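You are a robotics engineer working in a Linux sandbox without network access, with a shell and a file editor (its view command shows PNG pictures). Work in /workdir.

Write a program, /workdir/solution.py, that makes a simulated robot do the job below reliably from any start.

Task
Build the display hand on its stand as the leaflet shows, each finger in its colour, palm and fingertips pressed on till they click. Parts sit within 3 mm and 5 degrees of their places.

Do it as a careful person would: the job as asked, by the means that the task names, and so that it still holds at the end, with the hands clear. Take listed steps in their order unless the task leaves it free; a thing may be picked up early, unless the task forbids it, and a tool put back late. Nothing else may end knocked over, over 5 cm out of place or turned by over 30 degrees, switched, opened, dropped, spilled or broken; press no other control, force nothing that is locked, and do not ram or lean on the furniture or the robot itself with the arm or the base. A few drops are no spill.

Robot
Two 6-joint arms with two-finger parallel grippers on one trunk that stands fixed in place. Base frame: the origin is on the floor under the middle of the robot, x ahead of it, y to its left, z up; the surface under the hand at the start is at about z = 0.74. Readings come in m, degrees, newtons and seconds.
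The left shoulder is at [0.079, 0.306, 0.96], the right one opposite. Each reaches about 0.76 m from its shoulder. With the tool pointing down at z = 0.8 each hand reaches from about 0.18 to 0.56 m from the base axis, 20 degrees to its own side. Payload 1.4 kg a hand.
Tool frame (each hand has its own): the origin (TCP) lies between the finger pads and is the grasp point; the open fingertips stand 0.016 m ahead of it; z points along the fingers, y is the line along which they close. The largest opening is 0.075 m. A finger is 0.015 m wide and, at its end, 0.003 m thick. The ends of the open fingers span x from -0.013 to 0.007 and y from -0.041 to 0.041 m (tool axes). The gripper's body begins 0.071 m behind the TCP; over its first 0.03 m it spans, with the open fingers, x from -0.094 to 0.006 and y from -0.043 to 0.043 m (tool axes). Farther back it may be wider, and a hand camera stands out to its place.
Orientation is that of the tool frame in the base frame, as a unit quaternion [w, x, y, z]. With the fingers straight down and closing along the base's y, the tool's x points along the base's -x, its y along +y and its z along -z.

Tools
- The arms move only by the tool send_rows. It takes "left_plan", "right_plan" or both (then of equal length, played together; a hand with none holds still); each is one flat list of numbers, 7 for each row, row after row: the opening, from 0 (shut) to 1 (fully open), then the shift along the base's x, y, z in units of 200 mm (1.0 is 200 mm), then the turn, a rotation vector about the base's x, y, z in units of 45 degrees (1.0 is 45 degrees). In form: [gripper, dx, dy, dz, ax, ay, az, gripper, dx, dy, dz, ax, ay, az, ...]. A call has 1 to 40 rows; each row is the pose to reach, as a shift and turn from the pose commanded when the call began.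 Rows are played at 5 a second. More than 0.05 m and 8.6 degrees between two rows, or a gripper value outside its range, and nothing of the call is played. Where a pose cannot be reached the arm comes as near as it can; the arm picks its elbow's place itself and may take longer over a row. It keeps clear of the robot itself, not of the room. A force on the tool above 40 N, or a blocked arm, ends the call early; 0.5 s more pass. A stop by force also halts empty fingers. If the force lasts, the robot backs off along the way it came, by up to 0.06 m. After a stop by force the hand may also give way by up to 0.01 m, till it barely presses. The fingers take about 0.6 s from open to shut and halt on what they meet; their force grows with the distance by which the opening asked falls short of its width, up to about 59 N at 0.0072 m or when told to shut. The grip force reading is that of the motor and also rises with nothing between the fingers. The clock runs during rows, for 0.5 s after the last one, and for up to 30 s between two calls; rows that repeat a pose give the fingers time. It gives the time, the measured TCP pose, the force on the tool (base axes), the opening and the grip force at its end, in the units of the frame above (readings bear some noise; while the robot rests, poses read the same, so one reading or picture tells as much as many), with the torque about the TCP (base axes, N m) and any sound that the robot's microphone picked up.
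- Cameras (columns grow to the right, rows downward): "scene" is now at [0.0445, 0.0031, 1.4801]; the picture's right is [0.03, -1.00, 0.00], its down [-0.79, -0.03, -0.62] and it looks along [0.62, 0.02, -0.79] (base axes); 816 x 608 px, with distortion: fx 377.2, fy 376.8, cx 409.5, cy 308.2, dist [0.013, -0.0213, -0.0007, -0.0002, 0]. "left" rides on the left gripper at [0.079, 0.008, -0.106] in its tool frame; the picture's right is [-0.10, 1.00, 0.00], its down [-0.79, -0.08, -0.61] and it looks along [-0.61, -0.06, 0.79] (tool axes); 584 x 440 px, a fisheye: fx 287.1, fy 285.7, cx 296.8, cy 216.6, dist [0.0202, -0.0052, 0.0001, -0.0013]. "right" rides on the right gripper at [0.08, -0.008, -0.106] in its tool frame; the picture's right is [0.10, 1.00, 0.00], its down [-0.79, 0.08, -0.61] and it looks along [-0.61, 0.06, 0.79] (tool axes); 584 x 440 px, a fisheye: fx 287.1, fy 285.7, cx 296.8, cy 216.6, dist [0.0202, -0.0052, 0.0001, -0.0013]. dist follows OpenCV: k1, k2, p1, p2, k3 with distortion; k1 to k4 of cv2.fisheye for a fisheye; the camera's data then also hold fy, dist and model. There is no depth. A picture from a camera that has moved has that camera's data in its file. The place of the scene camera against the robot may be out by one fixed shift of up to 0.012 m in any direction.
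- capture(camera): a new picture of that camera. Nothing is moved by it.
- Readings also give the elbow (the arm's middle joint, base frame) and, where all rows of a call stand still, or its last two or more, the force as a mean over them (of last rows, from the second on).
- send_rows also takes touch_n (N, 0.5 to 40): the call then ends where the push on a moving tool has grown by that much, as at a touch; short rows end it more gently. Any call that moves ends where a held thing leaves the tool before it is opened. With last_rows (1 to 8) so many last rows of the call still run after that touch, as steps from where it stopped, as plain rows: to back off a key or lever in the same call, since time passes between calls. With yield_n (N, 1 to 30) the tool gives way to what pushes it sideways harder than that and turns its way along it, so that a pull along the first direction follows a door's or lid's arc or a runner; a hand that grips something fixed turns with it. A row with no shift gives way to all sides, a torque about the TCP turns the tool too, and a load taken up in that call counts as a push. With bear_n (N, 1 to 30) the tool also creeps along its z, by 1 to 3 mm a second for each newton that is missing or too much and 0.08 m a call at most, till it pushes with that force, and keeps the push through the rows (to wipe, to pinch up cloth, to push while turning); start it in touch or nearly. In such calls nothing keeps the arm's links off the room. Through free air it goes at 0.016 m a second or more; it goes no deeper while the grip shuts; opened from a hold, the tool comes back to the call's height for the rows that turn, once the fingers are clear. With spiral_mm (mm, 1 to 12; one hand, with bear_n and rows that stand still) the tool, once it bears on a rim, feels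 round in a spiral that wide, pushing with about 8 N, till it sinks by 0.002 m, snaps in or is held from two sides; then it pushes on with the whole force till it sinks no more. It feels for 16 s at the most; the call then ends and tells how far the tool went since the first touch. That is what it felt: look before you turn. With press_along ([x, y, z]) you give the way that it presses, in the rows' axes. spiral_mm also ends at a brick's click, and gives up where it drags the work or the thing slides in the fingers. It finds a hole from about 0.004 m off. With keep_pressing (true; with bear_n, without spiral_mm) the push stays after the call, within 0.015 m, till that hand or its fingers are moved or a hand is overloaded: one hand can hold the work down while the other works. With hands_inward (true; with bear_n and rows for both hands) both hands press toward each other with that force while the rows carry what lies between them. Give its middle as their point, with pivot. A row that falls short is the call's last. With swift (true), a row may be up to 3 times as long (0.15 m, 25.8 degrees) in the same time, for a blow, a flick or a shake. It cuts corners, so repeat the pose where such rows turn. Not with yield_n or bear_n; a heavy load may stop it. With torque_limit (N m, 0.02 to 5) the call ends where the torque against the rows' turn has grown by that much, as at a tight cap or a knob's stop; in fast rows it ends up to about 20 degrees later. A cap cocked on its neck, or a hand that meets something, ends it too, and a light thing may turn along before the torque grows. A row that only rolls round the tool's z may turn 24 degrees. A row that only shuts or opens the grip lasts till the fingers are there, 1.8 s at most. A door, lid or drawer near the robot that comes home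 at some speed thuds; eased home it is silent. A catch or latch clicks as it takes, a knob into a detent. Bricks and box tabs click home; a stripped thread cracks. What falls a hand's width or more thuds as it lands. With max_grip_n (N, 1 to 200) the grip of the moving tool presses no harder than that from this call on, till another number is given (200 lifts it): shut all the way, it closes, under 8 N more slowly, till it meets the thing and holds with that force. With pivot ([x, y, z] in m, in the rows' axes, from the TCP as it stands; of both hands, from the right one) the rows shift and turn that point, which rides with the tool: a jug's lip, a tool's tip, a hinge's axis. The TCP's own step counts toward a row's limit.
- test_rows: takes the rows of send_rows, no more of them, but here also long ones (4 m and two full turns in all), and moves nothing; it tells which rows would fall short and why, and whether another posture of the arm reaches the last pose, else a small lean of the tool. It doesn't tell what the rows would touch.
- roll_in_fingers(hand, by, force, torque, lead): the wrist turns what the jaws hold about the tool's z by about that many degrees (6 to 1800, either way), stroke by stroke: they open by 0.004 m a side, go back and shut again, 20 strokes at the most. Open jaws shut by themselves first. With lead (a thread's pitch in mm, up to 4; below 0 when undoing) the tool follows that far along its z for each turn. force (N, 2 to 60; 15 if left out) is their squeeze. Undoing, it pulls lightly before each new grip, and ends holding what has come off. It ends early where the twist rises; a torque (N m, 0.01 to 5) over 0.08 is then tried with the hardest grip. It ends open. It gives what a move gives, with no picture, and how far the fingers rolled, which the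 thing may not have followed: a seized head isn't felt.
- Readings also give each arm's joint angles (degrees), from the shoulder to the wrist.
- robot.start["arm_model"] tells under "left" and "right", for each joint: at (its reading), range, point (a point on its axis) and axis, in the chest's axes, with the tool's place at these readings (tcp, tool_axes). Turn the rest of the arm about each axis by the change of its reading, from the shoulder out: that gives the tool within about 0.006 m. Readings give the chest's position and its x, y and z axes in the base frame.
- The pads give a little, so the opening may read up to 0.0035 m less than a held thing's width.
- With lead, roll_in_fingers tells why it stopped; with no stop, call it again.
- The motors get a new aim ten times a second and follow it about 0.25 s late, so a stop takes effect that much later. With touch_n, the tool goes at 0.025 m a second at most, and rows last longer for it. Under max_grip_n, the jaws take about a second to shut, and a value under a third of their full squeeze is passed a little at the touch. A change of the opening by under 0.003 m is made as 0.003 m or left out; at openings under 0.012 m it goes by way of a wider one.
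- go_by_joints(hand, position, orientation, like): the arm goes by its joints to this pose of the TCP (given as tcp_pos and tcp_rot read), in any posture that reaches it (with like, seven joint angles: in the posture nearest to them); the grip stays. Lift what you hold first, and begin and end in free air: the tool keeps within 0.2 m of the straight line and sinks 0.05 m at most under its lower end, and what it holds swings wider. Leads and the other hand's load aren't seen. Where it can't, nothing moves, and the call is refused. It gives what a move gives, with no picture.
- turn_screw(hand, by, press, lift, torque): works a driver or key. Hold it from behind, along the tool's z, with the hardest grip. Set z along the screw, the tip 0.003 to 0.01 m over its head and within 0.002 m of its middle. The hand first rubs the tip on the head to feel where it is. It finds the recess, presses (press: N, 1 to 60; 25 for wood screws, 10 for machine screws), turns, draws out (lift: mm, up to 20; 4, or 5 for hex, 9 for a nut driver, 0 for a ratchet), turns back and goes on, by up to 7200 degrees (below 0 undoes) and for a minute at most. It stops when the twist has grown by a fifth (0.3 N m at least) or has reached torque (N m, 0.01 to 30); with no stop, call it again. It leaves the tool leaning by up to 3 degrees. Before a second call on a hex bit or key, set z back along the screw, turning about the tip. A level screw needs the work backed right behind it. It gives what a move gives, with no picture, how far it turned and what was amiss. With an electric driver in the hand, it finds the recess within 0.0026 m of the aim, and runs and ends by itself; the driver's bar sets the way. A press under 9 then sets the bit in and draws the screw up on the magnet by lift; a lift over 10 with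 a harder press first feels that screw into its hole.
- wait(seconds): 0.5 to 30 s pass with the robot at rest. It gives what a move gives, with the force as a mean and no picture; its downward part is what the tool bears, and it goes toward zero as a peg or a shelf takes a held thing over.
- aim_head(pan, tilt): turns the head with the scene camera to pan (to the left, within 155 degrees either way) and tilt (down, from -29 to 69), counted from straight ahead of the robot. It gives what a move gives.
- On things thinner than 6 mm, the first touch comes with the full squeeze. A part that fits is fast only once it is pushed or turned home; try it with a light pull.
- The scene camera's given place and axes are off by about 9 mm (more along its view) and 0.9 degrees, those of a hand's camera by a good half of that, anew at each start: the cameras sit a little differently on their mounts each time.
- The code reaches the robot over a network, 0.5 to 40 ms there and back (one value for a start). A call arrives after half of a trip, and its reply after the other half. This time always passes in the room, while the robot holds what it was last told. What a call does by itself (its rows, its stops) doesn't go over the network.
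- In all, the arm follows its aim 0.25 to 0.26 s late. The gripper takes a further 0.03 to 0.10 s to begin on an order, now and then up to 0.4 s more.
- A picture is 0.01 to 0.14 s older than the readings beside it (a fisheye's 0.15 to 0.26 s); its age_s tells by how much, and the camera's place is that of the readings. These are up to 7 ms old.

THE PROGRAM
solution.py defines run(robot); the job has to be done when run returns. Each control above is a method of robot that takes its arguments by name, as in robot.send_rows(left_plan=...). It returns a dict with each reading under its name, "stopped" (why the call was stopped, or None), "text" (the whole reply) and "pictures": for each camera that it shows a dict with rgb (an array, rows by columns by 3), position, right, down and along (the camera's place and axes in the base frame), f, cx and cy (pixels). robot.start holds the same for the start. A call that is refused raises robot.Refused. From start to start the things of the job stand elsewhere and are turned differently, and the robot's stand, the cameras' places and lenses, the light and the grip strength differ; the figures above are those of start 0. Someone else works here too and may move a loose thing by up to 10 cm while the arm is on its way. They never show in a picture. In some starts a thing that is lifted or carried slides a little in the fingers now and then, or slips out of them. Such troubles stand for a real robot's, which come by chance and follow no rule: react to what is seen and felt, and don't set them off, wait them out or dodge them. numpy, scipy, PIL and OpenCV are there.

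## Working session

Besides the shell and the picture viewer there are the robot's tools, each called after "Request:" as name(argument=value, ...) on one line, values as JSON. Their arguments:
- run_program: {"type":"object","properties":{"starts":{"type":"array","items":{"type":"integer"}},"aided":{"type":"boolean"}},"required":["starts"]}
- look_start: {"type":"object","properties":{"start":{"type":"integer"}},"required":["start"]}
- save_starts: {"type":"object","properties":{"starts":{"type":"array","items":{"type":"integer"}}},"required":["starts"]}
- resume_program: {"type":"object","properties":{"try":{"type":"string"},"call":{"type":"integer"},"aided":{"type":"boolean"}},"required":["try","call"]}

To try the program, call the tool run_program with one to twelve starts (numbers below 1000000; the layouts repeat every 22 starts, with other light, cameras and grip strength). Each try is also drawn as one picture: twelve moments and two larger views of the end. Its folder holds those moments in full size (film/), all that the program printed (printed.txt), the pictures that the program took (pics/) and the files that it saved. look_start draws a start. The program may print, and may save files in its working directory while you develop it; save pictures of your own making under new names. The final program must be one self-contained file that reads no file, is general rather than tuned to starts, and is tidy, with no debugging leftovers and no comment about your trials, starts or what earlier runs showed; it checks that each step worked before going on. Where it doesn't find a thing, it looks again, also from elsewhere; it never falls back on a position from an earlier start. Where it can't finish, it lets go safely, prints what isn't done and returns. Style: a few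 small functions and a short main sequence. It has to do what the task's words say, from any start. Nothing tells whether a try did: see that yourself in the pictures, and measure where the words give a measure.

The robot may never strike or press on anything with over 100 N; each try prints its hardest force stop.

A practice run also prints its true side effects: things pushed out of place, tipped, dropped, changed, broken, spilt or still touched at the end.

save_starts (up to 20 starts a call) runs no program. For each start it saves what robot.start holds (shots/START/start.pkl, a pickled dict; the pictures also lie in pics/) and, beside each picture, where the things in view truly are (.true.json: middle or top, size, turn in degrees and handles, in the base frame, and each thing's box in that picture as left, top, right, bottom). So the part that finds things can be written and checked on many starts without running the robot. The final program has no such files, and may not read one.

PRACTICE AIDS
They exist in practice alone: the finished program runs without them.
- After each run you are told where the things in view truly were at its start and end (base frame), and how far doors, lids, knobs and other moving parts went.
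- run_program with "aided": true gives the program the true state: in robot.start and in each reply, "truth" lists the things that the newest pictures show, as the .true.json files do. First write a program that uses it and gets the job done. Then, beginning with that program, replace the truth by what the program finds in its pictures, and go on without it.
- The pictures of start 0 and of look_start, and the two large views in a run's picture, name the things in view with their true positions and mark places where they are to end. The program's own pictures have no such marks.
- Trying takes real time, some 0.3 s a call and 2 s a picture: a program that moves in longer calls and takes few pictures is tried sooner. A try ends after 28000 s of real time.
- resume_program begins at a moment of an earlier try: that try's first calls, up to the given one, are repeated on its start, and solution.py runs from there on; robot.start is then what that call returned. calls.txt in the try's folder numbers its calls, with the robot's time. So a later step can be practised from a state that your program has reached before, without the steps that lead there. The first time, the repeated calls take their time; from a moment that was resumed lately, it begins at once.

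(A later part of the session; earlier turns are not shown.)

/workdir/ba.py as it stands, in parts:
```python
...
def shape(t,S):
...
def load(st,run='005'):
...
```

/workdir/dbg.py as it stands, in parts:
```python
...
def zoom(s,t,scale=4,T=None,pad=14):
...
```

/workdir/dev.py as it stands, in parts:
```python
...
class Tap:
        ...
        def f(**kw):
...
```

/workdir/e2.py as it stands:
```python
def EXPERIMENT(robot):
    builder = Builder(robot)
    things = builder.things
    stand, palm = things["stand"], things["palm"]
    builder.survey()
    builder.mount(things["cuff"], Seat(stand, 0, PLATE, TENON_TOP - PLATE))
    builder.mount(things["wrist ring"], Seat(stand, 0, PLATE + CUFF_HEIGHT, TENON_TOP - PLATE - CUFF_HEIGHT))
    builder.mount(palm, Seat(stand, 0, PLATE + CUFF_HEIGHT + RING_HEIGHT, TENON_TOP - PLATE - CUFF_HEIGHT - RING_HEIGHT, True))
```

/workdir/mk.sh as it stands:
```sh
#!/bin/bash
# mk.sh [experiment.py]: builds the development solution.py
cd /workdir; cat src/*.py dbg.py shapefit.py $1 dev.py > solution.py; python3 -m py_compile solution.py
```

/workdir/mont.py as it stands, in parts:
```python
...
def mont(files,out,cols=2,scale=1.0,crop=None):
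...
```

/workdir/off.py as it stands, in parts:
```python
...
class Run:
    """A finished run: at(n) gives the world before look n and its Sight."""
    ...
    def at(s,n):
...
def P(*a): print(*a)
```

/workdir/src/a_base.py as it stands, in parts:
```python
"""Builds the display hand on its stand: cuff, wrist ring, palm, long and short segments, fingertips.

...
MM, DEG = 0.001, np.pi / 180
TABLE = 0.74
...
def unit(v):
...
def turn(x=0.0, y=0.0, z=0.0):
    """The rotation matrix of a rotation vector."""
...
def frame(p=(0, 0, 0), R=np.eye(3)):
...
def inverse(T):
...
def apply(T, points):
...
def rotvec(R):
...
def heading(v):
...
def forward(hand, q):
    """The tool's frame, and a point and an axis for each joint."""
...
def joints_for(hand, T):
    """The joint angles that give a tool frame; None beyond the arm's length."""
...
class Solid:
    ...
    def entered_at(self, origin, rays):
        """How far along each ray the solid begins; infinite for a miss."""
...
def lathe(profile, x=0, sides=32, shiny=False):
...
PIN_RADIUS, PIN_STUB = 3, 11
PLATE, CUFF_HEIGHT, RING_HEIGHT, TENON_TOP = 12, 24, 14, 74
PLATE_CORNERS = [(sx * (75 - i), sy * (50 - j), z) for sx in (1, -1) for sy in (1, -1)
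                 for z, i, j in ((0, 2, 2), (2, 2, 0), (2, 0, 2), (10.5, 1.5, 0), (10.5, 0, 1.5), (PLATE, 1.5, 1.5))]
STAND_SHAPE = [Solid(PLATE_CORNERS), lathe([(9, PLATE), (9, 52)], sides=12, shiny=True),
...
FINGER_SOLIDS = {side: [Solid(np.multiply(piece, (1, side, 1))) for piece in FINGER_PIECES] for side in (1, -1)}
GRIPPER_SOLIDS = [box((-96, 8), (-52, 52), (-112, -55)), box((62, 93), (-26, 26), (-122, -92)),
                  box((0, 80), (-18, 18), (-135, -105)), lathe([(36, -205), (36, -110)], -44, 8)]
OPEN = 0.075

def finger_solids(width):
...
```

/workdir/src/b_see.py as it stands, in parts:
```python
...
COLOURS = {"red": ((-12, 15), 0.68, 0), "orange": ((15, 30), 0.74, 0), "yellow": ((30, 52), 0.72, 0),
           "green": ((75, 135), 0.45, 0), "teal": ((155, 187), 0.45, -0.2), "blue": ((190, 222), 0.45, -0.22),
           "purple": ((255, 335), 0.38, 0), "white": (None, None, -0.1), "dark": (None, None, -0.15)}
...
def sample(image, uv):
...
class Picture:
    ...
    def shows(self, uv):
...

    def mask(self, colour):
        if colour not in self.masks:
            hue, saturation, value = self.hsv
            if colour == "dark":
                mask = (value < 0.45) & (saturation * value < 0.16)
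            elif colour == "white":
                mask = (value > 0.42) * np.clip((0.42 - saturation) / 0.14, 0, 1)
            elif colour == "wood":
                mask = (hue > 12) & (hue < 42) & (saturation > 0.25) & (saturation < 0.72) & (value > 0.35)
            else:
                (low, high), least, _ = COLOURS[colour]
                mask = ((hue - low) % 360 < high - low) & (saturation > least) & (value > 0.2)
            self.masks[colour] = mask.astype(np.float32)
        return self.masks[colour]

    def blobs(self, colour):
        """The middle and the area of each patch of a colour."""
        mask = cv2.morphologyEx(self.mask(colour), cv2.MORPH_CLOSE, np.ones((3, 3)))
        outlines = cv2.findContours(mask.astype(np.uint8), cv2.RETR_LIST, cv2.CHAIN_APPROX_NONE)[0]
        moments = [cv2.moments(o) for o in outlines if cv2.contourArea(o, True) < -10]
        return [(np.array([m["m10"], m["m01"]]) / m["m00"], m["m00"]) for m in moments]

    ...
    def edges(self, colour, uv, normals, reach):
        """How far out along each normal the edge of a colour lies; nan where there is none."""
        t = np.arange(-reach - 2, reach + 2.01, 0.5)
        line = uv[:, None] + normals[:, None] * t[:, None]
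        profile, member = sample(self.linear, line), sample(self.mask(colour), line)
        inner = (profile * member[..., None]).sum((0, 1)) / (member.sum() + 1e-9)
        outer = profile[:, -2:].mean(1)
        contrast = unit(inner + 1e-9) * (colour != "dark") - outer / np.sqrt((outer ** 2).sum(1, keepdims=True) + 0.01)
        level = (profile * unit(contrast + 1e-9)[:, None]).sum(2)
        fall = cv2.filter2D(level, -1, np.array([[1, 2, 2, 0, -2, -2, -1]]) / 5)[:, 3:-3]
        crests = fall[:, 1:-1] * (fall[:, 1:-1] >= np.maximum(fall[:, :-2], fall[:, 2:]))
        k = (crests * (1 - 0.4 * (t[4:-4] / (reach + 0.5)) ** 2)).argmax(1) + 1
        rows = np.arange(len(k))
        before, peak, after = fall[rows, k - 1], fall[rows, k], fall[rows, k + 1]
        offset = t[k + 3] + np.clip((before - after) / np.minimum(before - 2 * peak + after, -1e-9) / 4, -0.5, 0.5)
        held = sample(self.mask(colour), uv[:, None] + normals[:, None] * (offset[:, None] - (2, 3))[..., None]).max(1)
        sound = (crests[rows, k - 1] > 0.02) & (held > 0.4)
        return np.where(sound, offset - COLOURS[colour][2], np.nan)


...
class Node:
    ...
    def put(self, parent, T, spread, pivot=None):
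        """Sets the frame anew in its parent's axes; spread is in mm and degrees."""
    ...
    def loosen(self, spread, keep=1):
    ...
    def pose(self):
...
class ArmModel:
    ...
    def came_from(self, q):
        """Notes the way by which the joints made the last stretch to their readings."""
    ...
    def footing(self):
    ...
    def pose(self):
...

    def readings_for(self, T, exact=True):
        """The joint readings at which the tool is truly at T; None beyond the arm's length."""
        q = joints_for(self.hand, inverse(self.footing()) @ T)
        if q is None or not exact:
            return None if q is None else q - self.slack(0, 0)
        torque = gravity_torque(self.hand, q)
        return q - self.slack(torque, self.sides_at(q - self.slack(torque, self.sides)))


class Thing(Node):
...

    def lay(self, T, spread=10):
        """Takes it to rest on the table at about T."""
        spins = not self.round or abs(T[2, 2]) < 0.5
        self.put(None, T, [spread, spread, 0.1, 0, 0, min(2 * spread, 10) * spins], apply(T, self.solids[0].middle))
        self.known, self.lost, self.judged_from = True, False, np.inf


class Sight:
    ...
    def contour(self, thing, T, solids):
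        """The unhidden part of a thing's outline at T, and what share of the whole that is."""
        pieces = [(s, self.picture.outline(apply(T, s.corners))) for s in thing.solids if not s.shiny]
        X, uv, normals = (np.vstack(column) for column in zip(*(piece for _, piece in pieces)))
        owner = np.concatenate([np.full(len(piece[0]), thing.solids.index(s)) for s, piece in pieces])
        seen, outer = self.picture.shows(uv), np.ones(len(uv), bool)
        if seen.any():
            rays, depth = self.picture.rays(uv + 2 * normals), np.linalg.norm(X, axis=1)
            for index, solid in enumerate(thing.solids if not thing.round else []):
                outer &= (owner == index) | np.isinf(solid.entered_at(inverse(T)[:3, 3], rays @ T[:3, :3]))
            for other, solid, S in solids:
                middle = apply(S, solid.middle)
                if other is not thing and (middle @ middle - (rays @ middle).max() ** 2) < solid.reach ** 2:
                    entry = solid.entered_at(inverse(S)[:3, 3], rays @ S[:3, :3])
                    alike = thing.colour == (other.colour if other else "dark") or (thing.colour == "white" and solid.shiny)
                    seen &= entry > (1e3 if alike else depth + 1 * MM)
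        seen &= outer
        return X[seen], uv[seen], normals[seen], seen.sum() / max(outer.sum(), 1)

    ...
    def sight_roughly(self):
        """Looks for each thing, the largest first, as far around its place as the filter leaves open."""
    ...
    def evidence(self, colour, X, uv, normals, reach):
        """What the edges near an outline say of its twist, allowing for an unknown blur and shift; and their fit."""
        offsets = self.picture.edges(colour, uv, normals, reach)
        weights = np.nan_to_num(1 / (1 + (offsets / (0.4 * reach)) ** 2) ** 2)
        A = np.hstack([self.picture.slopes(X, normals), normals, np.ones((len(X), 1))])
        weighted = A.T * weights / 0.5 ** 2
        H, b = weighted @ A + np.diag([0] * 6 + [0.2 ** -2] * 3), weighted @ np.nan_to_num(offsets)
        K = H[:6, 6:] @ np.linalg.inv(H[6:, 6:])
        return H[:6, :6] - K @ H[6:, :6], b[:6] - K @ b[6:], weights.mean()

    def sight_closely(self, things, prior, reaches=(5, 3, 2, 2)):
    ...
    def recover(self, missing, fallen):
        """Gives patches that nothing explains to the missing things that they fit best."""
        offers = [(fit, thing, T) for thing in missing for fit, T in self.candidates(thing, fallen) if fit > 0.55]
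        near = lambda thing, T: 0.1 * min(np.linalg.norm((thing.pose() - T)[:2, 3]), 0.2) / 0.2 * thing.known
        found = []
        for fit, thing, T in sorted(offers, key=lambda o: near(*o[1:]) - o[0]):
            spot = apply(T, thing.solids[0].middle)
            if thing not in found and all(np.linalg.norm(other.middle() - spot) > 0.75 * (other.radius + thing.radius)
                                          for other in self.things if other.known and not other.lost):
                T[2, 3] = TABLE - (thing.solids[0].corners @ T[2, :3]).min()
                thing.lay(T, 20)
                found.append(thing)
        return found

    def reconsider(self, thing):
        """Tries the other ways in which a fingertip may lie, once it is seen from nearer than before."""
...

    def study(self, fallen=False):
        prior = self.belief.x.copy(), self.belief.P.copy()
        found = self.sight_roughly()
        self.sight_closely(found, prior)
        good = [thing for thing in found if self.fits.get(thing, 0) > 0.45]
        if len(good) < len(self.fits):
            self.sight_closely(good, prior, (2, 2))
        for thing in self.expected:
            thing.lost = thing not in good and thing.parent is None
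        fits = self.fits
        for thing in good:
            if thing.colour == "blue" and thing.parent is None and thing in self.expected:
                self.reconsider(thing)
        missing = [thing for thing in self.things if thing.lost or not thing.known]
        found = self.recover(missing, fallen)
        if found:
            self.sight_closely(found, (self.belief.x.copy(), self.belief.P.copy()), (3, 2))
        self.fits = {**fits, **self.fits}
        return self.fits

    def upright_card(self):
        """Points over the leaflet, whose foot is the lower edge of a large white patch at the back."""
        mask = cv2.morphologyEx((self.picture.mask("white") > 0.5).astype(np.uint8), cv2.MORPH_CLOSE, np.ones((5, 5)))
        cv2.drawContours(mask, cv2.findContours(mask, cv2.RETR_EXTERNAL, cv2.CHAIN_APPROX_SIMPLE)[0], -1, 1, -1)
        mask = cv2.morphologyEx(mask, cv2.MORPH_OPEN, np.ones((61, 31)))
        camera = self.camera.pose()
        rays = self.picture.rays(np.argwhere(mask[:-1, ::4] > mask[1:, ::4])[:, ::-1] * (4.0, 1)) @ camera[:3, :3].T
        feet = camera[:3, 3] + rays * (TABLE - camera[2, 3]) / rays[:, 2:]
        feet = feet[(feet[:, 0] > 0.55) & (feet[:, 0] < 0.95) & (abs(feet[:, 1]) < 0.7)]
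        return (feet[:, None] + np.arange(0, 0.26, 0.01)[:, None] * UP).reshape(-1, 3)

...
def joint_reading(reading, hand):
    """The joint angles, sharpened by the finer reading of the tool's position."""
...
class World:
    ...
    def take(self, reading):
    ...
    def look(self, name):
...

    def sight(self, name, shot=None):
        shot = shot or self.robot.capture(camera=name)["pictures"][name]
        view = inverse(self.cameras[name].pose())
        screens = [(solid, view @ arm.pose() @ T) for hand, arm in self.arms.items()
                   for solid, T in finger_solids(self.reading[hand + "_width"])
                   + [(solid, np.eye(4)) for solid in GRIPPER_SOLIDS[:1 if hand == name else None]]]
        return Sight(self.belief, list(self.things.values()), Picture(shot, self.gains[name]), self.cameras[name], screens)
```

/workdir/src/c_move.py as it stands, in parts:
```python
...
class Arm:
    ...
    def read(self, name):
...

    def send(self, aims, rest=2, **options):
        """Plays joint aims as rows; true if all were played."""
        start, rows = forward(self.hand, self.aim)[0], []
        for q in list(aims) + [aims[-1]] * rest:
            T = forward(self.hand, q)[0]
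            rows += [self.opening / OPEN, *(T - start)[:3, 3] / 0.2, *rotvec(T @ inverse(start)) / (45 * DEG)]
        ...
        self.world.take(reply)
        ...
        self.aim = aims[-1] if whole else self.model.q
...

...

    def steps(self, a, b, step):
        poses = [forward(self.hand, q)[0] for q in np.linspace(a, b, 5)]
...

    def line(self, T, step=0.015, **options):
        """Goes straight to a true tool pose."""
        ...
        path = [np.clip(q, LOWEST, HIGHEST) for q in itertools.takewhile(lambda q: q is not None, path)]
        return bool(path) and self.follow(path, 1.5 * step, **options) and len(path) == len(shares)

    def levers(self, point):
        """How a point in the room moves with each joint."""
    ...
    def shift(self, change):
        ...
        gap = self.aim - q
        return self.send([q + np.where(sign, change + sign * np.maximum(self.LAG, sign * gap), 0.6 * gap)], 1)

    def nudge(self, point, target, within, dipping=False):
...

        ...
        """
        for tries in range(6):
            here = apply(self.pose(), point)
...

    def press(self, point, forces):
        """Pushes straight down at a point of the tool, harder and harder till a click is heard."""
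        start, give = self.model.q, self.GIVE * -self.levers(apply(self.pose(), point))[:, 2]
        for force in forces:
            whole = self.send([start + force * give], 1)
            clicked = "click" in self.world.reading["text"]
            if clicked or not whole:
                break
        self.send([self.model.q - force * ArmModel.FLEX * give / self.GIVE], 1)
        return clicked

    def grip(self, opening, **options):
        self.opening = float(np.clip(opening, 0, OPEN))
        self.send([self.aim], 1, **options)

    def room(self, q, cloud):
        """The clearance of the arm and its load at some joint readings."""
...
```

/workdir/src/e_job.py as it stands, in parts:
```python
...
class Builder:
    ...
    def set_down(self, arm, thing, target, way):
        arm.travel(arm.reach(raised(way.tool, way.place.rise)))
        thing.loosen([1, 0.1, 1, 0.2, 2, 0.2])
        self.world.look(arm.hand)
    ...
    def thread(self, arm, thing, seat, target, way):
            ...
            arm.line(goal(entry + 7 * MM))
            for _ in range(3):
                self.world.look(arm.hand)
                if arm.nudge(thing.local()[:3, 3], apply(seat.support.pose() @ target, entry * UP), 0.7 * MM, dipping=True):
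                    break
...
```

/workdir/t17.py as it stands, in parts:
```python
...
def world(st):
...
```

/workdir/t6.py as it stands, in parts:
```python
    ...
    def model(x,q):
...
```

```bash
cd /workdir && python3 - <<'EOF'
p='/workdir/src/b_see.py'; s=open(p).read()
s=s.replace("(saturation > least) & (value > 0.2)","(saturation > least) & (value > (0.12 if high < 60 else 0.06))")
a=s.index("            for other, solid, S in solids:\n                middle"); b=s.index("        seen &= outer")
s=s[:a]+'''            nearest, alike = np.full(len(uv), np.inf), np.zeros(len(uv), bool)
            for other, solid, S in solids:
                middle = apply(S, solid.middle)
                if other is not thing and (middle @ middle - (rays @ middle).max() ** 2) < solid.reach ** 2:
                    entry = solid.entered_at(inverse(S)[:3, 3], rays @ S[:3, :3])
                    colour = "white" if solid.shiny else other.colour if other else "dark"
                    alike[entry < nearest], nearest = colour == thing.colour, np.minimum(nearest, entry)
            seen &= ~alike & (nearest > depth + 1 * MM)
'''+s[b:]
a=s.index("    def study(self"); b=s.index("    def upright_card")
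s=s[:a]+'''    def study(self, fallen=False):
        """Corrects the filter by all that shows, looks for what is missing, and tells how well each thing fits."""
        for slack in (4, 0):
            prior = self.belief.x.copy(), self.belief.P.copy()
            found = self.sight_roughly()
            self.sight_closely(found, prior)
            doubtful = [thing for thing in self.things if self.fits.get(thing, thing not in self.expected) < 0.45]
            if not (doubtful and slack):
                break
            self.belief.x, self.belief.P = prior
            for thing in doubtful:
                thing.unsettle(slack)
        if any(thing in self.fits for thing in doubtful):
            self.sight_closely([thing for thing in found if thing not in doubtful], prior, (2, 2))
        fits = self.fits
        for thing in self.things:
            if thing in self.expected and thing.parent is None:
                thing.lost = thing not in found
                if thing.colour == "blue" and thing in found:
                    self.reconsider(thing)
        found = self.recover([thing for thing in self.things if thing.lost or not thing.known], fallen)
        if found:
            self.sight_closely(found, (self.belief.x.copy(), self.belief.P.copy()), (3, 2))
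        self.fits = {**fits, **self.fits}
        for thing in self.fits:
            thing.unsettle(0.1)
        return self.fits

'''+s[b:]
s=s.replace('''    def lay(self, T, spread=10):
        """Takes it to rest on the table at about T."""
        spins = not self.round or abs(T[2, 2]) < 0.5
        self.put(None, T, [spread, spread, 0.1, 0, 0, min(2 * spread, 10) * spins], apply(T, self.solids[0].middle))
''','''    def unsettle(self, mm):
        """Allows for its having slid by some mm: on the table, on its pin or between the fingers."""
        if self.parent is None:
            spins = min(mm * 0.04 / self.solids[0].reach, 10) * (not self.round or abs(self.pose()[2, 2]) < 0.5)
            self.loosen([mm, mm, 0, 0, 0, spins])
        elif isinstance(self.parent, Thing):
            self.loosen(np.multiply(mm, [0.1, 0.1, 1, 0.1, 0.1, 0 if self.round else 0.5]))
        else:
            self.loosen(np.multiply(mm, [1, 0.1, 1, 0.2, 2, 0.2]))

    def lay(self, T, spread=10):
        """Takes it to rest on the table at about T."""
        self.put(None, T, [0, 0, 0.1, 0, 0, 0], apply(T, self.solids[0].middle))
        self.unsettle(spread)
''')
s=s.replace('''            if thing not in found and all(np.linalg.norm(other.middle() - spot) > 0.75 * (other.radius + thing.radius)
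                                          for other in self.things if other.known and not other.lost):
''','''            if thing.name == "stand" and thing.known:
                if np.linalg.norm(thing.middle() - spot) > 0.15:
                    continue
                T = T @ frame(R=turn(z=np.pi * (T[:3, 0] @ thing.pose()[:3, 0] < 0)))
            if thing not in found and all(np.linalg.norm(other.middle() - spot) > 0.75 * (other.radius + thing.radius)
                                          for other in self.things if other.known and not other.lost and other.parent is not thing):
''')
open(p,'w').write(s)
p='/workdir/src/a_base.py'; s=open(p).read()
s=s.replace("TENON_TOP = 12, 24, 14, 74","TENON_TOP = 14, 24, 14, 74")
s=s.replace("((0, 2, 2), (2, 2, 0), (2, 0, 2), (10.5, 1.5, 0), (10.5, 0, 1.5), (PLATE, 1.5, 1.5))","((0, 2, 2), (2, 2, 0), (2, 0, 2), (12, 2, 0), (12, 0, 2), (PLATE, 2, 2))")
open(p,'w').write(s)
p='/workdir/src/e_job.py'; s=open(p).read()
s=s.replace("thing.loosen([1, 0.1, 1, 0.2, 2, 0.2])","thing.unsettle(1)")
open(p,'w').write(s)
EOF
cat > t18.py <<'EOF'
exec(open('off.py').read())
R=Run('012')
for n in (3,4,6,8,10,13,14,16,17,22):
    s=R.at(n); R.w.things['stand'].lost=False; f=s.study(); print(n,{t.name.replace(' segment',''):round(float(v),2) for t,v in f.items() if v<.8 or t.name in('stand','cuff','wrist ring')},[t.name for t in s.things if t.lost])
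EOF
python3 t18.py; ./mk.sh e2.py
```

```text
3 {'cuff': 0.96} []
4 {'stand': 0.86, 'cuff': 0.97} []
6 {'cuff': 0.95} []
8 {'stand': 0.88, 'cuff': 0.93} []
10 {'stand': 0.75, 'cuff': 0.96, 'wrist ring': 0.95} []
13 {'stand': 0.56, 'long yellow': 0.5, 'short yellow': 0.6} []
14 {'stand': 0.55, 'long yellow': 0.47, 'short yellow': 0.54} []
16 {'stand': 0.6, 'cuff': 0.71, 'long yellow': 0.58} []
17 {'stand': 0.45, 'palm': 0.53, 'wrist ring': 0.95, 'cuff': 0.78} []
22 {'stand': 0.7, 'cuff': 0.69, 'long yellow': 0.7} []
```

Request:
run_program(starts=[0], aided=true)

```text
start 0: the program ran to its end; ended at 134 s after 102 calls; force stops 0; side effects: hand palm is still touched; picture: runs/015_start0/film.png
truly, at the start (base frame, m): hand stand middle [0.476, -0.042, 0.777], turned -95.0 degrees; cuff middle [0.325, 0.005, 0.752], turned -53.0 degrees; wrist ring middle [0.423, -0.303, 0.747], turned 41.0 degrees; long finger segment middle [0.346, -0.074, 0.757], turned 131.0 degrees; long finger segment middle [0.562, -0.266, 0.755], turned -97.0 degrees; short finger segment middle [0.488, -0.18, 0.749], turned 12.0 degrees; long finger segment middle [0.416, -0.158, 0.758], turned -103.0 degrees; short finger segment middle [0.46, 0.37, 0.751], turned -42.0 degrees; long finger segment middle [0.369, 0.114, 0.756], turned -92.0 degrees; short finger segment middle [0.421, -0.418, 0.749], turned 13.0 degrees; long finger segment middle [0.366, -0.266, 0.752], turned -19.0 degrees; short finger segment middle [0.427, 0.234, 0.747], turned -82.0 degrees; palm middle [0.629, -0.149, 0.809], turned -69.0 degrees; fingertip middle [0.36, 0.375, 0.749], turned -177.0 degrees; fingertip middle [0.506, 0.138, 0.749], turned -61.0 degrees; fingertip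 middle [0.442, 0.131, 0.749], turned 160.0 degrees
truly, at the end (base frame, m): hand stand middle [0.476, -0.042, 0.777], turned -95.0 degrees; cuff middle [0.475, -0.042, 0.766], turned 27.0 degrees; wrist ring middle [0.476, -0.042, 0.785], turned 174.0 degrees; long finger segment middle [0.346, -0.074, 0.757], turned 131.0 degrees; long finger segment middle [0.562, -0.266, 0.755], turned -97.0 degrees; short finger segment middle [0.488, -0.18, 0.749], turned 12.0 degrees; long finger segment middle [0.416, -0.158, 0.758], turned -103.0 degrees; short finger segment middle [0.46, 0.37, 0.751], turned -42.0 degrees; long finger segment middle [0.369, 0.114, 0.756], turned -92.0 degrees; short finger segment middle [0.421, -0.418, 0.749], turned 13.0 degrees; long finger segment middle [0.366, -0.266, 0.752], turned -19.0 degrees; short finger segment middle [0.427, 0.234, 0.747], turned -82.0 degrees; palm middle [0.477, -0.029, 0.862], turned -95.0 degrees; fingertip middle [0.36, 0.375, 0.749], turned -177.0 degrees; fingertip middle [0.506, 0.138, 0.749], turned -61.0 degrees; fingertip middle [0.442, 0.131, 0.749], turned 160.0 degrees
^^^^^^^^^^^^^^^^^^^^^^^^^^^^^^^^^^^^^^^^^^^^^^^^^^^^^
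  File "solution.py", line 851, in send
    reply = self.robot.send_rows(**{self.hand + "_plan": [float(v) for v in rows]}, **options)
  File "solution.py", line 1388, in f
    t=time.time(); r=getattr(s.r,name)(**kw); s.real+=time.time()-t; s.n+=1
                     ~~~~~~~~~~~~~~~~~^^^^^^
           ~~~~~~~~~~~~^^
Refused: row 1 steps farther than a row can; nothing moved
```

```bash
cd /workdir && cat > o.sh <<'EOF'
#!/bin/bash
# o.sh run [from-pattern]
f=$(ls -d /workdir/runs/$1*)/out.txt
sed -n "/${2:-^cuff}/,\$p" $f | sed 's/  */ /g; s/\[ /[/g; s/ \]/]/g' | cut -c1-${3:-170} | grep -v '^ ~\|^ \^'
EOF
chmod +x o.sh; ./o.sh 015
```

```text
cuff Grip(hand='right', x=0, lean=0, spin=None) cost 0.1 0.3 h 0 call 20
 look 11 call 22 r 4 min 0.59 d 0.9 0.18
 look 12 call 24 r 3 min 0.74 d 0.1 0.14
 width 0.0515
 look 13 call 28 r 9 min 0.50 d 1.7 0.21 held 0.00 d[0. 0. 0.] [0. 0. 0.]
 look 14 call 30 r 8 min 0.55 d 1.8 0.39 held 0.00 d[0. 0. 0.] [0. 0. 0.]
 shift [0. 0.38 -0.73 0. 0. 0.] got [0.15 0.12 -0.01 -0.32 0.08 -0.]
 shift [0. 0. 0. 0. 0.15 -1.46] got [0.04 0.2 0.23 -0.46 0.12 -1.39]
 shift [0. 0. 0. 0. 0.14 1.24] got [0. 0.08 -0.13 0.27 0.4 1.39]
 shift [0. 0. 0. 0. -0.22 -0.47] got [-0.03 -0.05 0.34 -0.32 -0.42 -0.59]
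 look 15 call 35 r 8 min 0.46 d 1.9 0.29 held 0.00 d[0. 0. 0.] [0. 0. 0.]
 shift [0. 0. 0. 0. -0.22 1.32] got [0.01 -0. 0.07 -0.04 -0.27 1.29]
 look 16 call 37 r 8 min 0.51 d 0.2 0.06 held 0.00 d[0. 0. 0.] [0. 0. 0.]
 shift [0. 0.57 0. 0. 0. 0.] got [-0. 0.34 0. -0.02 -0.1 0.1]
 dip h -3.2 [-0.11 1.02]
 in h -1.5 [0.09 1.22] [0.4, 0.1, -0.2]
 end h -0.6 [-0.14 0.82] [0.3, 0.7, 1.1]
 look 17 call 43 r 9 min 0.51 d 0.6 0.11
 seated [-0.04 -0. 0.31] [0.01 -0.09 -0.]
 true cuff [475. -42. 766.] yaw 27.0 tilt 0 z [754. 778.] | est-true [3.73 -6.29 0.5] tilt 0.1
 true stand [476. -42. 777.] yaw -95.0 tilt 0 z [740. 814.] | est-true [2.73 -6.23 0.19] tilt 0.0
wrist ring Grip(hand='right', x=0, lean=0, spin=None) cost 0.1 0.3 h 0 call 43
 look 18 call 45 r 10 min 0.49 d 1.3 0.13
 look 19 call 47 r 8 min 0.47 d 0.5 0.05
 shift [0. 0.29 0. -0.15 0. -0.85] got [0. 0.42 -0.03 0.05 0.1 -0.7]
 width 0.0358
 look 20 call 53 r 11 min 0.55 d 1.5 0.15 held 0.94 d[-0.09 0.05 -0.01] [-0.11 0.1 -0.01]
 look 21 call 55 r 10 min 0.52 d 0.1 0.05 held 0.85 d[0. 0. -0.] [-0.06 -0.04 -0.05]
 shift [0. 0.25 -0.53 0. -0.26 0.] got [-0.05 0.41 -1.68 0.32 -0.58 0.1]
 shift [0. -0.38 0.77 0. 0.26 0.] got [0.01 -0.1 0.41 0. 0.2 0.]
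 shift [0. 0. 0. 0. 0. 1.59] got [-0.11 -0.05 -0.01 0.15 0.1 1.59]
 shift [0. 0. 0. 0. -0.16 -0.69] got [-0.09 0.14 -0.09 0.05 -0.4 -0.69]
 look 22 call 60 r 10 min 0.58 d 1.0 0.18 held 0.86 d[-0.03 -0. 0.04] [0.03 -0.02 -0.06]
 shift [0. 0. 0. 0. 0.37 0.] got [0.06 -0.04 0.02 -0.02 0.21 -0.]
 shift [0. 0. 0. 0. 0.26 0.] got [-0.07 0.03 -0.03 0.01 -0. 0.]
 look 23 call 63 r 10 min 0.55 d 0.4 0.04 held 0.85 d[-0.03 0. 0.04] [0. -0.05 -0.05]
 shift [0. 0. 0. 0. 0.26 0.19] got [0.06 0.06 -0.57 0.4 0.61 0.2]
 shift [0. 0. 0. 0. -0.28 0.35] got [-0.01 -0.04 0.07 -0.21 -0.43 0.3]
 shift [0. 0. 0. 0. 0. 0.79] got [-0.04 0.01 -0.01 -0.02 -0.19 0.6]
 shift [0. 0. 0. 0. 0.2 0.33] got [-0.07 0.15 -0.59 0.48 0.08 0.5]
 shift [0. 1.95 0. 0. 0. 0.] got [0.25 1.82 -0.02 -0.17 0.12 0.11]
 dip h -3.9 [0.76 0.43]
 in h -0.9 [0.37 -0.39] [3.6, 1.1, 0.5]
 end h 1.6 [0.73 -0.67] [-0.1, -1.4, 0.9]
 look 24 call 73 r 11 min 0.51 d 0.5 0.13
 seated [0.58 -0.55 -1.27] [0.17 0.14 0.]
 true wrist ring [476. -42. 785.] yaw 174.0 tilt 0 z [778. 792.] | est-true [3.38 -5.52 -1.04] tilt 0.2
 true stand [476. -42. 777.] yaw -95.0 tilt 0 z [740. 814.] | est-true [2.76 -6.06 0.24] tilt 0.0
palm Grip(hand='right', x=-12, lean=40, spin=90) cost 0.1 0.2 h 0 call 73
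 look 25 call 76 r 2 min 0.84 d 1.9 0.34
 look 26 call 78 r 2 min 0.85 d 0.3 0.10
 width 0.005
 look 27 call 82 r 3 min 0.78 d 1.3 0.23 held 0.78 d[0.42 0.25 -0.31] [-0.05 0.55 0.2]
 look 28 call 84 r 4 min 0.76 d 1.1 0.20 held 0.76 d[-0.05 -0.03 0.04] [0.01 0.01 -0.03]
 shift [0. 0.56 -0.83 0. 0. 0.62] got [0.04 0.63 -1.17 -0.19 0.18 0.4]
 shift [0. -0.45 0.63 0. 0. 0.52] got [0.05 -0.31 0.67 -0.33 0.02 0.3]
 shift [0. -0.21 0.3 0. 0. 0.] got [0.04 -0.27 0.32 -0.05 -0. 0.19]
 shift [0. 0. 0. 0. 0. -0.34] got [0. 0.02 -0.04 0.05 -0.01 -0.59]
 look 29 call 89 r 3 min 0.77 d 0.7 0.28 held 0.77 d[0.05 0.05 -0.01] [-0.02 -0.02 0.03]
 shift [0. 0. 0. 0. 0. 0.33] got [0.02 0.03 -0.12 -0.03 0.29 0.41]
 shift [0. 0. 0. 0. -0.58 -0.86] got [0.04 -0.01 0.18 -0.22 -0.38 -0.91]
 look 30 call 92 r 3 min 0.76 d 0.3 0.07 held 0.76 d[0.02 0.03 -0.02] [-0.01 -0.01 0.01]
 shift [0. 0.92 0. 0. 0. 0.] got [0.06 0.88 -0.47 0.25 0.08 0.01]
 dip h -2.2 [-0.34 0.42]
 in h -1.8 [-0.47 0.72] [0.6, 0.1, -0.9]
 end h 2.3 [0.1 0.95] [2.1, 1.0, -0.5]
 ! 99 None ['heard: snap']
Traceback (most recent call last):
 File "solution.py", line 1432, in run
 try: _run(tap)
 File "solution.py", line 1378, in EXPERIMENT
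 builder.mount(palm, Seat(stand, 0, PLATE + CUFF_HEIGHT + RING_HEIGHT, TENON_TOP - PLATE - CUFF_HEIGHT - RING_HEIGHT, True))
 File "solution.py", line 1245, in mount
 elif self.thread(self.arms[grip.hand], thing, seat, inverse(footing) @ target, put):
 File "solution.py", line 1225, in thread
 P(' click', arm.press(thing.local()[:3, 3], range(5, 31, 5)))
 File "solution.py", line 929, in press
 self.send([self.model.q - force * ArmModel.FLEX * give / self.GIVE], 1)
 File "solution.py", line 851, in send
 reply = self.robot.send_rows(**{self.hand + "_plan": [float(v) for v in rows]}, **options)
 File "solution.py", line 1388, in f
 t=time.time(); r=getattr(s.r,name)(**kw); s.real+=time.time()-t; s.n+=1
Refused: row 1 steps farther than a row can; nothing moved

real 93 in calls 82 calls 101 looks 30
```

```bash
cd /workdir && cat > t19.py <<'EOF'
exec(open('off.py').read())
log=pickle.load(open(glob.glob(f'runs/{sys.argv[1]}*')[0]+'/log.pkl','rb')); h=sys.argv[2]; cmd=forward(h,joint_reading(log[0][2],h))[0]; a,b=map(int,sys.argv[3:5]); q0=None
for k,(n,kw,r) in enumerate(log):
    if n!='send_rows' or h+'_plan' not in kw: continue
    row=np.array(kw[h+'_plan'][-6:]); cmd=frame(cmd[:3,3]+row[:3]*.2,turn(*row[3:]*45*DEG)@cmd[:3,:3]); q=joint_reading(r,h); T,Pn,A=forward(h,q); qc=joints_for(h,cmd)
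    if a<=k<=b:
        if q0 is None: q0=q; p0=T[:3,3]; print(q/DEG,'levers z',np.cross(A,T[:3,3]-Pn)[:,2])
        print(k,'dq',(q-q0)/DEG,'gap',(qc-q)/DEG,'dp',(T[:3,3]-p0)/MM,r[h+'_wrist_force'],r[h+'_ft_torque'],r[h+'_width'],[l for l in r['text'].split('\n') if 'heard' in l])
EOF
python3 t19.py 015 right 95 101 | sed 's/  */ /g'; python3 mont.py runs/015_start0/see/0{14,21,26,30}.jpg -c 2 -s .75 -o v/a.png
```

```text
[40.11 30.34 82.12 37.4 29.89 37.3 ] levers z [ 0. -0.47 -0.34 -0.09 0.05 -0. ]
95 dq [0. 0. 0. 0. 0. 0.] gap [-0.1 -0.65 0.01 -0.87 -0. -0.2 ] dp [0. 0. 0.] [2.1, 1.0, -0.5] [0.01, 0.03, 0.02] 0.005 []
96 dq [0.22 0.08 0.05 0.06 0.09 0.01] gap [-0.13 1.06 0.97 1.28 -0.98 0.13] dp [-1.33 1.06 -1.01] [1.4, 0.9, 2.9] [-0.01, 0.08, 0.06] 0.005 []
97 dq [ 0.19 0.11 0.22 0.01 -0.1 -0. ] gap [-0.08 2.7 2.12 3.34 -2.1 0.33] dp [-1.89 0.91 -2.29] [1.4, 1.1, 10.1] [-0.02, 0.19, 0.04] 0.005 []
98 dq [ 0.18 0.18 0.28 0.09 -0.19 -0. ] gap [-0.05 4.3 3.38 5.28 -3.31 0.52] dp [-2.42 0.7 -3.41] [0.2, 0.0, 12.8] [-0.03, 0.11, 0.02] 0.005 []
99 dq [ 0.16 0.23 0.67 -0.19 -0.28 0.09] gap [-0.01 5.93 4.3 7.57 -4.53 0.61] dp [-2.99 0.34 -5.76] [-0.2, -1.6, 17.2] [0.08, 0.2, 0.05] 0.005 ['heard: snap']
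100 dq [ 0.01 0.07 1.45 -0.53 -0.4 0. ] gap [ 0.16 7.76 4.82 9.92 -5.72 0.89] dp [-4.13 -1.93 -8.62] [0.6, -0.1, 23.7] [-0.1, 0.21, 0.04] 0.005 []
101 dq [ 0.08 0.69 1.48 -0.41 -0.39 -0. ] gap [ 0.11 8.82 6.1 11.81 -7.04 1.08] dp [ -5.22 -2.1 -13.91] [0.6, 0.9, 27.7] [-0.02, 0.11, 0.01] 0.005 []
```

View /workdir/v/a.png

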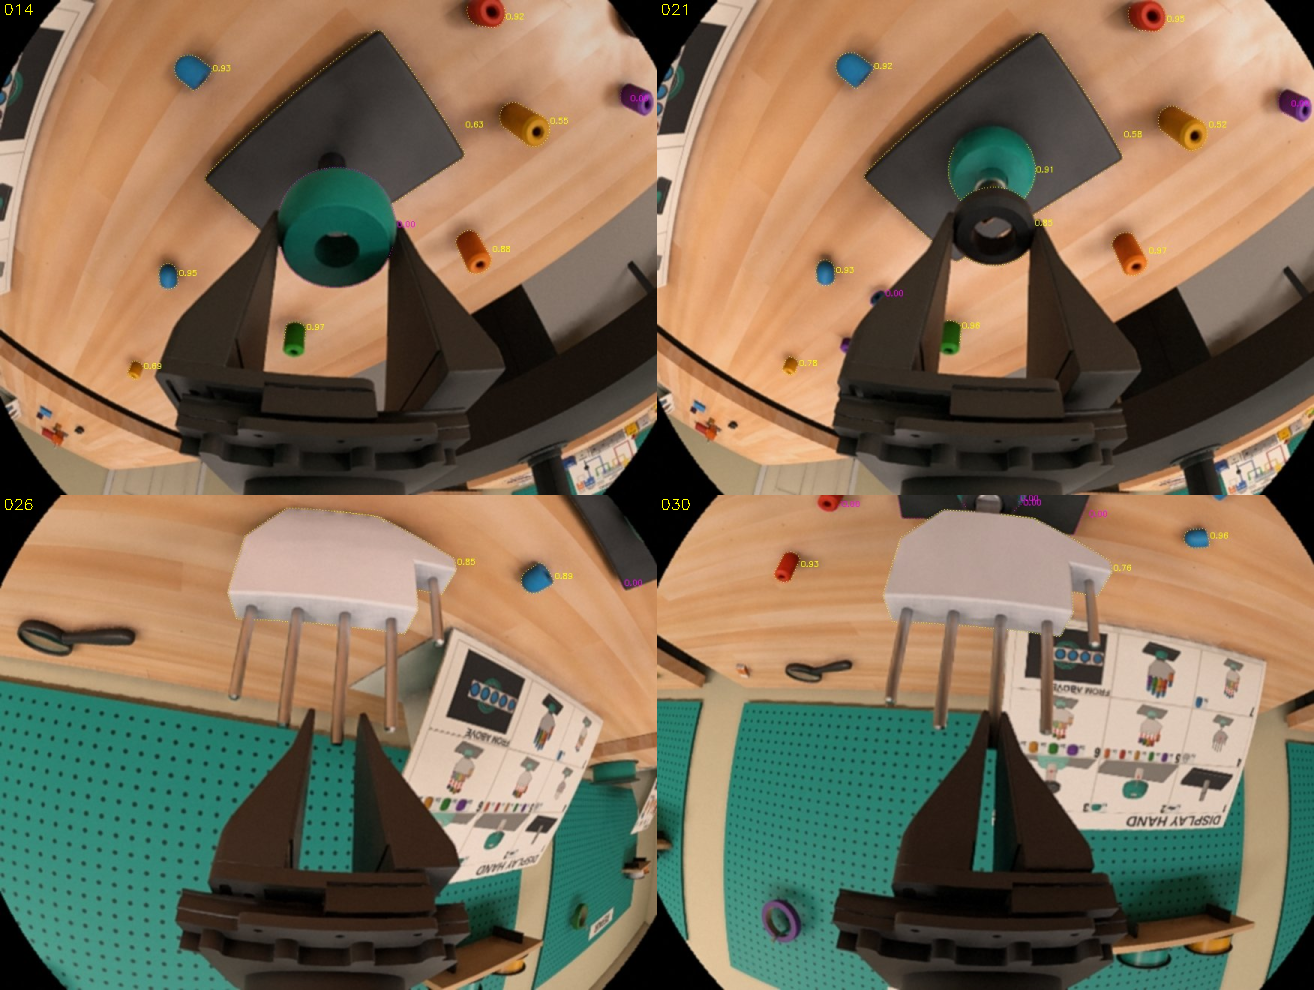

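```bash
cd /workdir && cat > t18.py <<'EOF'
exec(open('off.py').read())
R=Run('015'); ims=[]
for n,name,sc in ((14,'cuff',4),(21,'long yellow segment',8),(21,'stand',2),(30,'palm',2.5),(12,'cuff',4),(18,'stand',3)):
    s=R.at(n); t=R.w.things[name]; prior=R.w.belief.x.copy(),R.w.belief.P.copy(); f=s.sight_roughly(); print(name,t in f); s.sight_closely(f+[t]*(t not in f),prior); print(s.fits.get(t))
    im=zoom(s,t,sc); k=460/max(im.shape[:2]); ims.append(cv2.resize(im,None,fx=k,fy=k,interpolation=cv2.INTER_AREA))
mont(ims,'v/a.png',3)
EOF
python3 t18.py
```

```text
cuff True
0.4188982111943809
long yellow segment True
0.5158303677762314
stand True
0.5775529069675224
palm True
0.7604689122418775
cuff True
0.8318925514048723
stand True
0.49316381323576036
```

View /workdir/v/a.png

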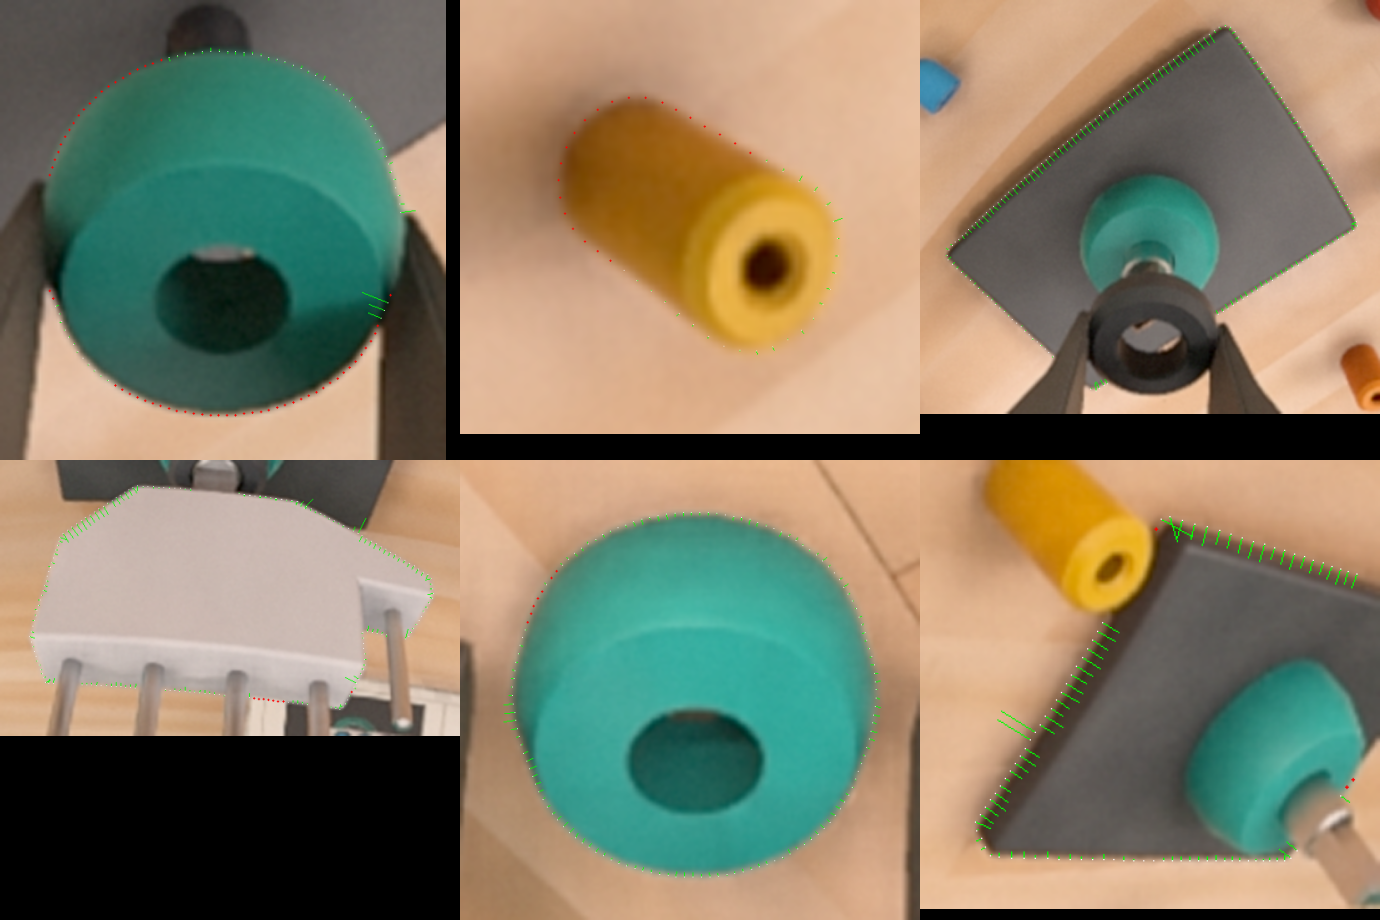

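```bash
cd /workdir && python3 - <<'EOF'
p='/workdir/src/b_see.py'; s=open(p).read()
a=s.index("    def mask(self"); b=s.index("    def blobs(")
s=s[:a]+'''    def mask(self, colour, lax=False):
        """Where a colour shows; if lax, also where it may show in shade or sheen."""
        if (colour, lax) not in self.masks:
            hue, saturation, value = self.hsv
            if colour == "dark":
                mask = (value < 0.45) & (saturation * value < 0.16)
            elif colour == "white":
                mask = (value > 0.42 - 0.12 * lax) * np.clip((0.42 - saturation) / 0.14, 0, 1)
            elif colour == "wood":
                mask = (hue > 12) & (hue < 42) & (saturation > 0.25) & (saturation < 0.72) & (value > 0.35)
            else:
                (low, high), least, _ = COLOURS[colour]
                wider, paler, darkest = (6, 0.05, 0.12) if high < 60 else (25, 0.25, 0.06)
                mask = (hue - low + wider * lax) % 360 < high - low + 2 * wider * lax
                mask &= (saturation > least - paler * lax) & (value > darkest)
            self.masks[colour, lax] = mask.astype(np.float32)
        return self.masks[colour, lax]

'''+s[b:]
s=s.replace("held = sample(self.mask(colour), uv","held = sample(self.mask(colour, lax=True), uv")
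s=s.replace('''        weights = np.nan_to_num(1 / (1 + (offsets / (0.4 * reach)) ** 2) ** 2)
''','''        trust = np.where((apply(self.camera.pose(), X)[:, 2] < TABLE + 3 * MM) & (colour == "dark"), 0.2, 1)
        weights = trust * np.nan_to_num(1 / (1 + (offsets / (0.4 * reach)) ** 2) ** 2)
''')
s=s.replace("b[:6] - K @ b[6:], weights.mean()","b[:6] - K @ b[6:], weights.sum() / trust.sum()")
s=s.replace('''    def sight(self, name, shot=None):
        shot = shot or self.robot.capture(camera=name)["pictures"][name]
        view = inverse(self.cameras[name].pose())
        screens = [(solid, view @ arm.pose() @ T) for hand, arm in self.arms.items()
                   for solid, T in finger_solids(self.reading[hand + "_width"])
                   + [(solid, np.eye(4)) for solid in GRIPPER_SOLIDS[:1 if hand == name else None]]]
''','''    def sight(self, name, shot=None):
        shot = shot or self.robot.capture(camera=name)["pictures"][name]
        view = inverse(self.cameras[name].pose())
        screens = [(solid, view @ T) for hand, arm in self.arms.items() for solid, T in arm.solids(self.reading[hand + "_width"], hand == name)]
''')
s=s.replace('''    def readings_for(self, T''','''    def solids(self, width, from_hand):
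        """The arm's pieces and their poses; from its own hand camera only the gripper shows."""
        T, points, _ = forward(self.hand, self.q + self.slack(self.torque, self.sides))
        placed = [(solid, T @ frame([0, side * width / 2, 0])) for side in (1, -1) for solid in FINGER_SOLIDS[side]]
        placed += [(solid, T) for solid in GRIPPER_SOLIDS[:1 if from_hand else None]]
        for link, a, b in zip([] if from_hand else LINK_SOLIDS, points[1:], points[2:]):
            placed.append((link, frame(a, turn(z=heading(b - a)) @ turn(y=np.arccos(unit(b - a)[2])))))
        return [(solid, self.footing() @ T) for solid, T in placed]

    def readings_for(self, T''')
open(p,'w').write(s)
p='/workdir/src/a_base.py'; s=open(p).read()
a=s.index("OPEN = 0.075")
s=s[:a]+'''LINK_SOLIDS = [lathe([(radius, -50), (radius, length + 50)], sides=8, shiny=True) for radius, length in ((65, 264), (75, 252), (55, 74))]
OPEN = 0.075
'''
open(p,'w').write(s)

p='/workdir/src/c_move.py'; s=open(p).read()
a=s.index("    def send(self"); b=s.index("    def steps(self")
s=s[:a]+'''    def send(self, path, rest=1, step=0.03):
        """Plays a path of joint aims as rows; true if all were played."""
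        aims = [self.aim]
        for q in path:
            aims += list(np.linspace(aims[-1], q, self.steps(aims[-1], q, step) + 1)[1:])
        aims += aims[-1:] * rest
        for first in range(0, len(aims) - 1, 24):
            start, *poses = (forward(self.hand, q)[0] for q in aims[first:first + 25])
            rows = [(self.opening / OPEN, *(T - start)[:3, 3] / 0.2, *rotvec(T @ inverse(start)) / (45 * DEG)) for T in poses]
            reply = self.robot.send_rows(**{self.hand + "_plan": np.ravel(rows).tolist()})
            self.world.take(reply)
            if reply["stopped"] or "short" in reply["text"] or "out of reach" in reply["text"]:
                self.aim = self.model.q
                return False
        self.aim = aims[-1]
        return True

    def follow(self, path, step):
        """Goes through free air along joint readings and ends at rest on the last."""
        motion = path[-1] - ([self.model.q] + list(path))[-2]
        lead = np.where(abs(motion) > 0.05 * DEG, self.LAG * np.sign(motion), self.aim - self.model.q)
        if not self.send(list(path[:-1]) + [path[-1] + lead], 1, step):
            return False
        self.model.came_from(path[-1] - motion)
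        self.aim = self.model.q + np.clip(self.aim - self.model.q, -4 * self.LAG, 4 * self.LAG)
        return True

'''+s[b:]
s=s.replace("    def line(self, T, step=0.015, **options):","    def line(self, T, step=0.015):").replace("self.follow(path, 1.5 * step, **options)","self.follow(path, 1.5 * step)")
s=s.replace("0.6 * gap)], 1)","0.6 * gap)])").replace("for tries in range(6):","for tries in range(4):")
a=s.index("    def press(self"); b=s.index("    def room(self")
s=s[:a]+'''    def press(self, point, forces):
        """Pushes straight down at a point of the tool, harder and harder till it is heard to click home."""
        start, give = self.model.q, self.GIVE * -self.levers(apply(self.pose(), point))[:, 2]
        for force in forces:
            whole = self.send([start + force * give], step=0.01)
            clicked = any(sound in self.world.reading["text"] for sound in ("click", "snap"))
            if clicked or not whole:
                break
        self.send([(start + self.model.q) / 2], step=0.015)
        return clicked

    def grip(self, opening):
        self.opening = float(np.clip(opening, 0, OPEN))
        self.send([self.aim])

'''+s[b:]
open(p,'w').write(s)
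p='/workdir/src/e_job.py'; s=open(p).read()
s=s.replace('''            for _ in range(3):
                self.world.look(arm.hand)
''','''            for _ in range(2):
                self.world.look(arm.hand)
                if not thing.round:
                    self.world.look("scene")
''').replace("0.7 * MM, dipping","0.9 * MM, dipping")
s=s.replace("range(5, 31, 5)","range(6, 34, 4)")
open(p,'w').write(s)
EOF
./mk.sh
```

```text
(no output)
```

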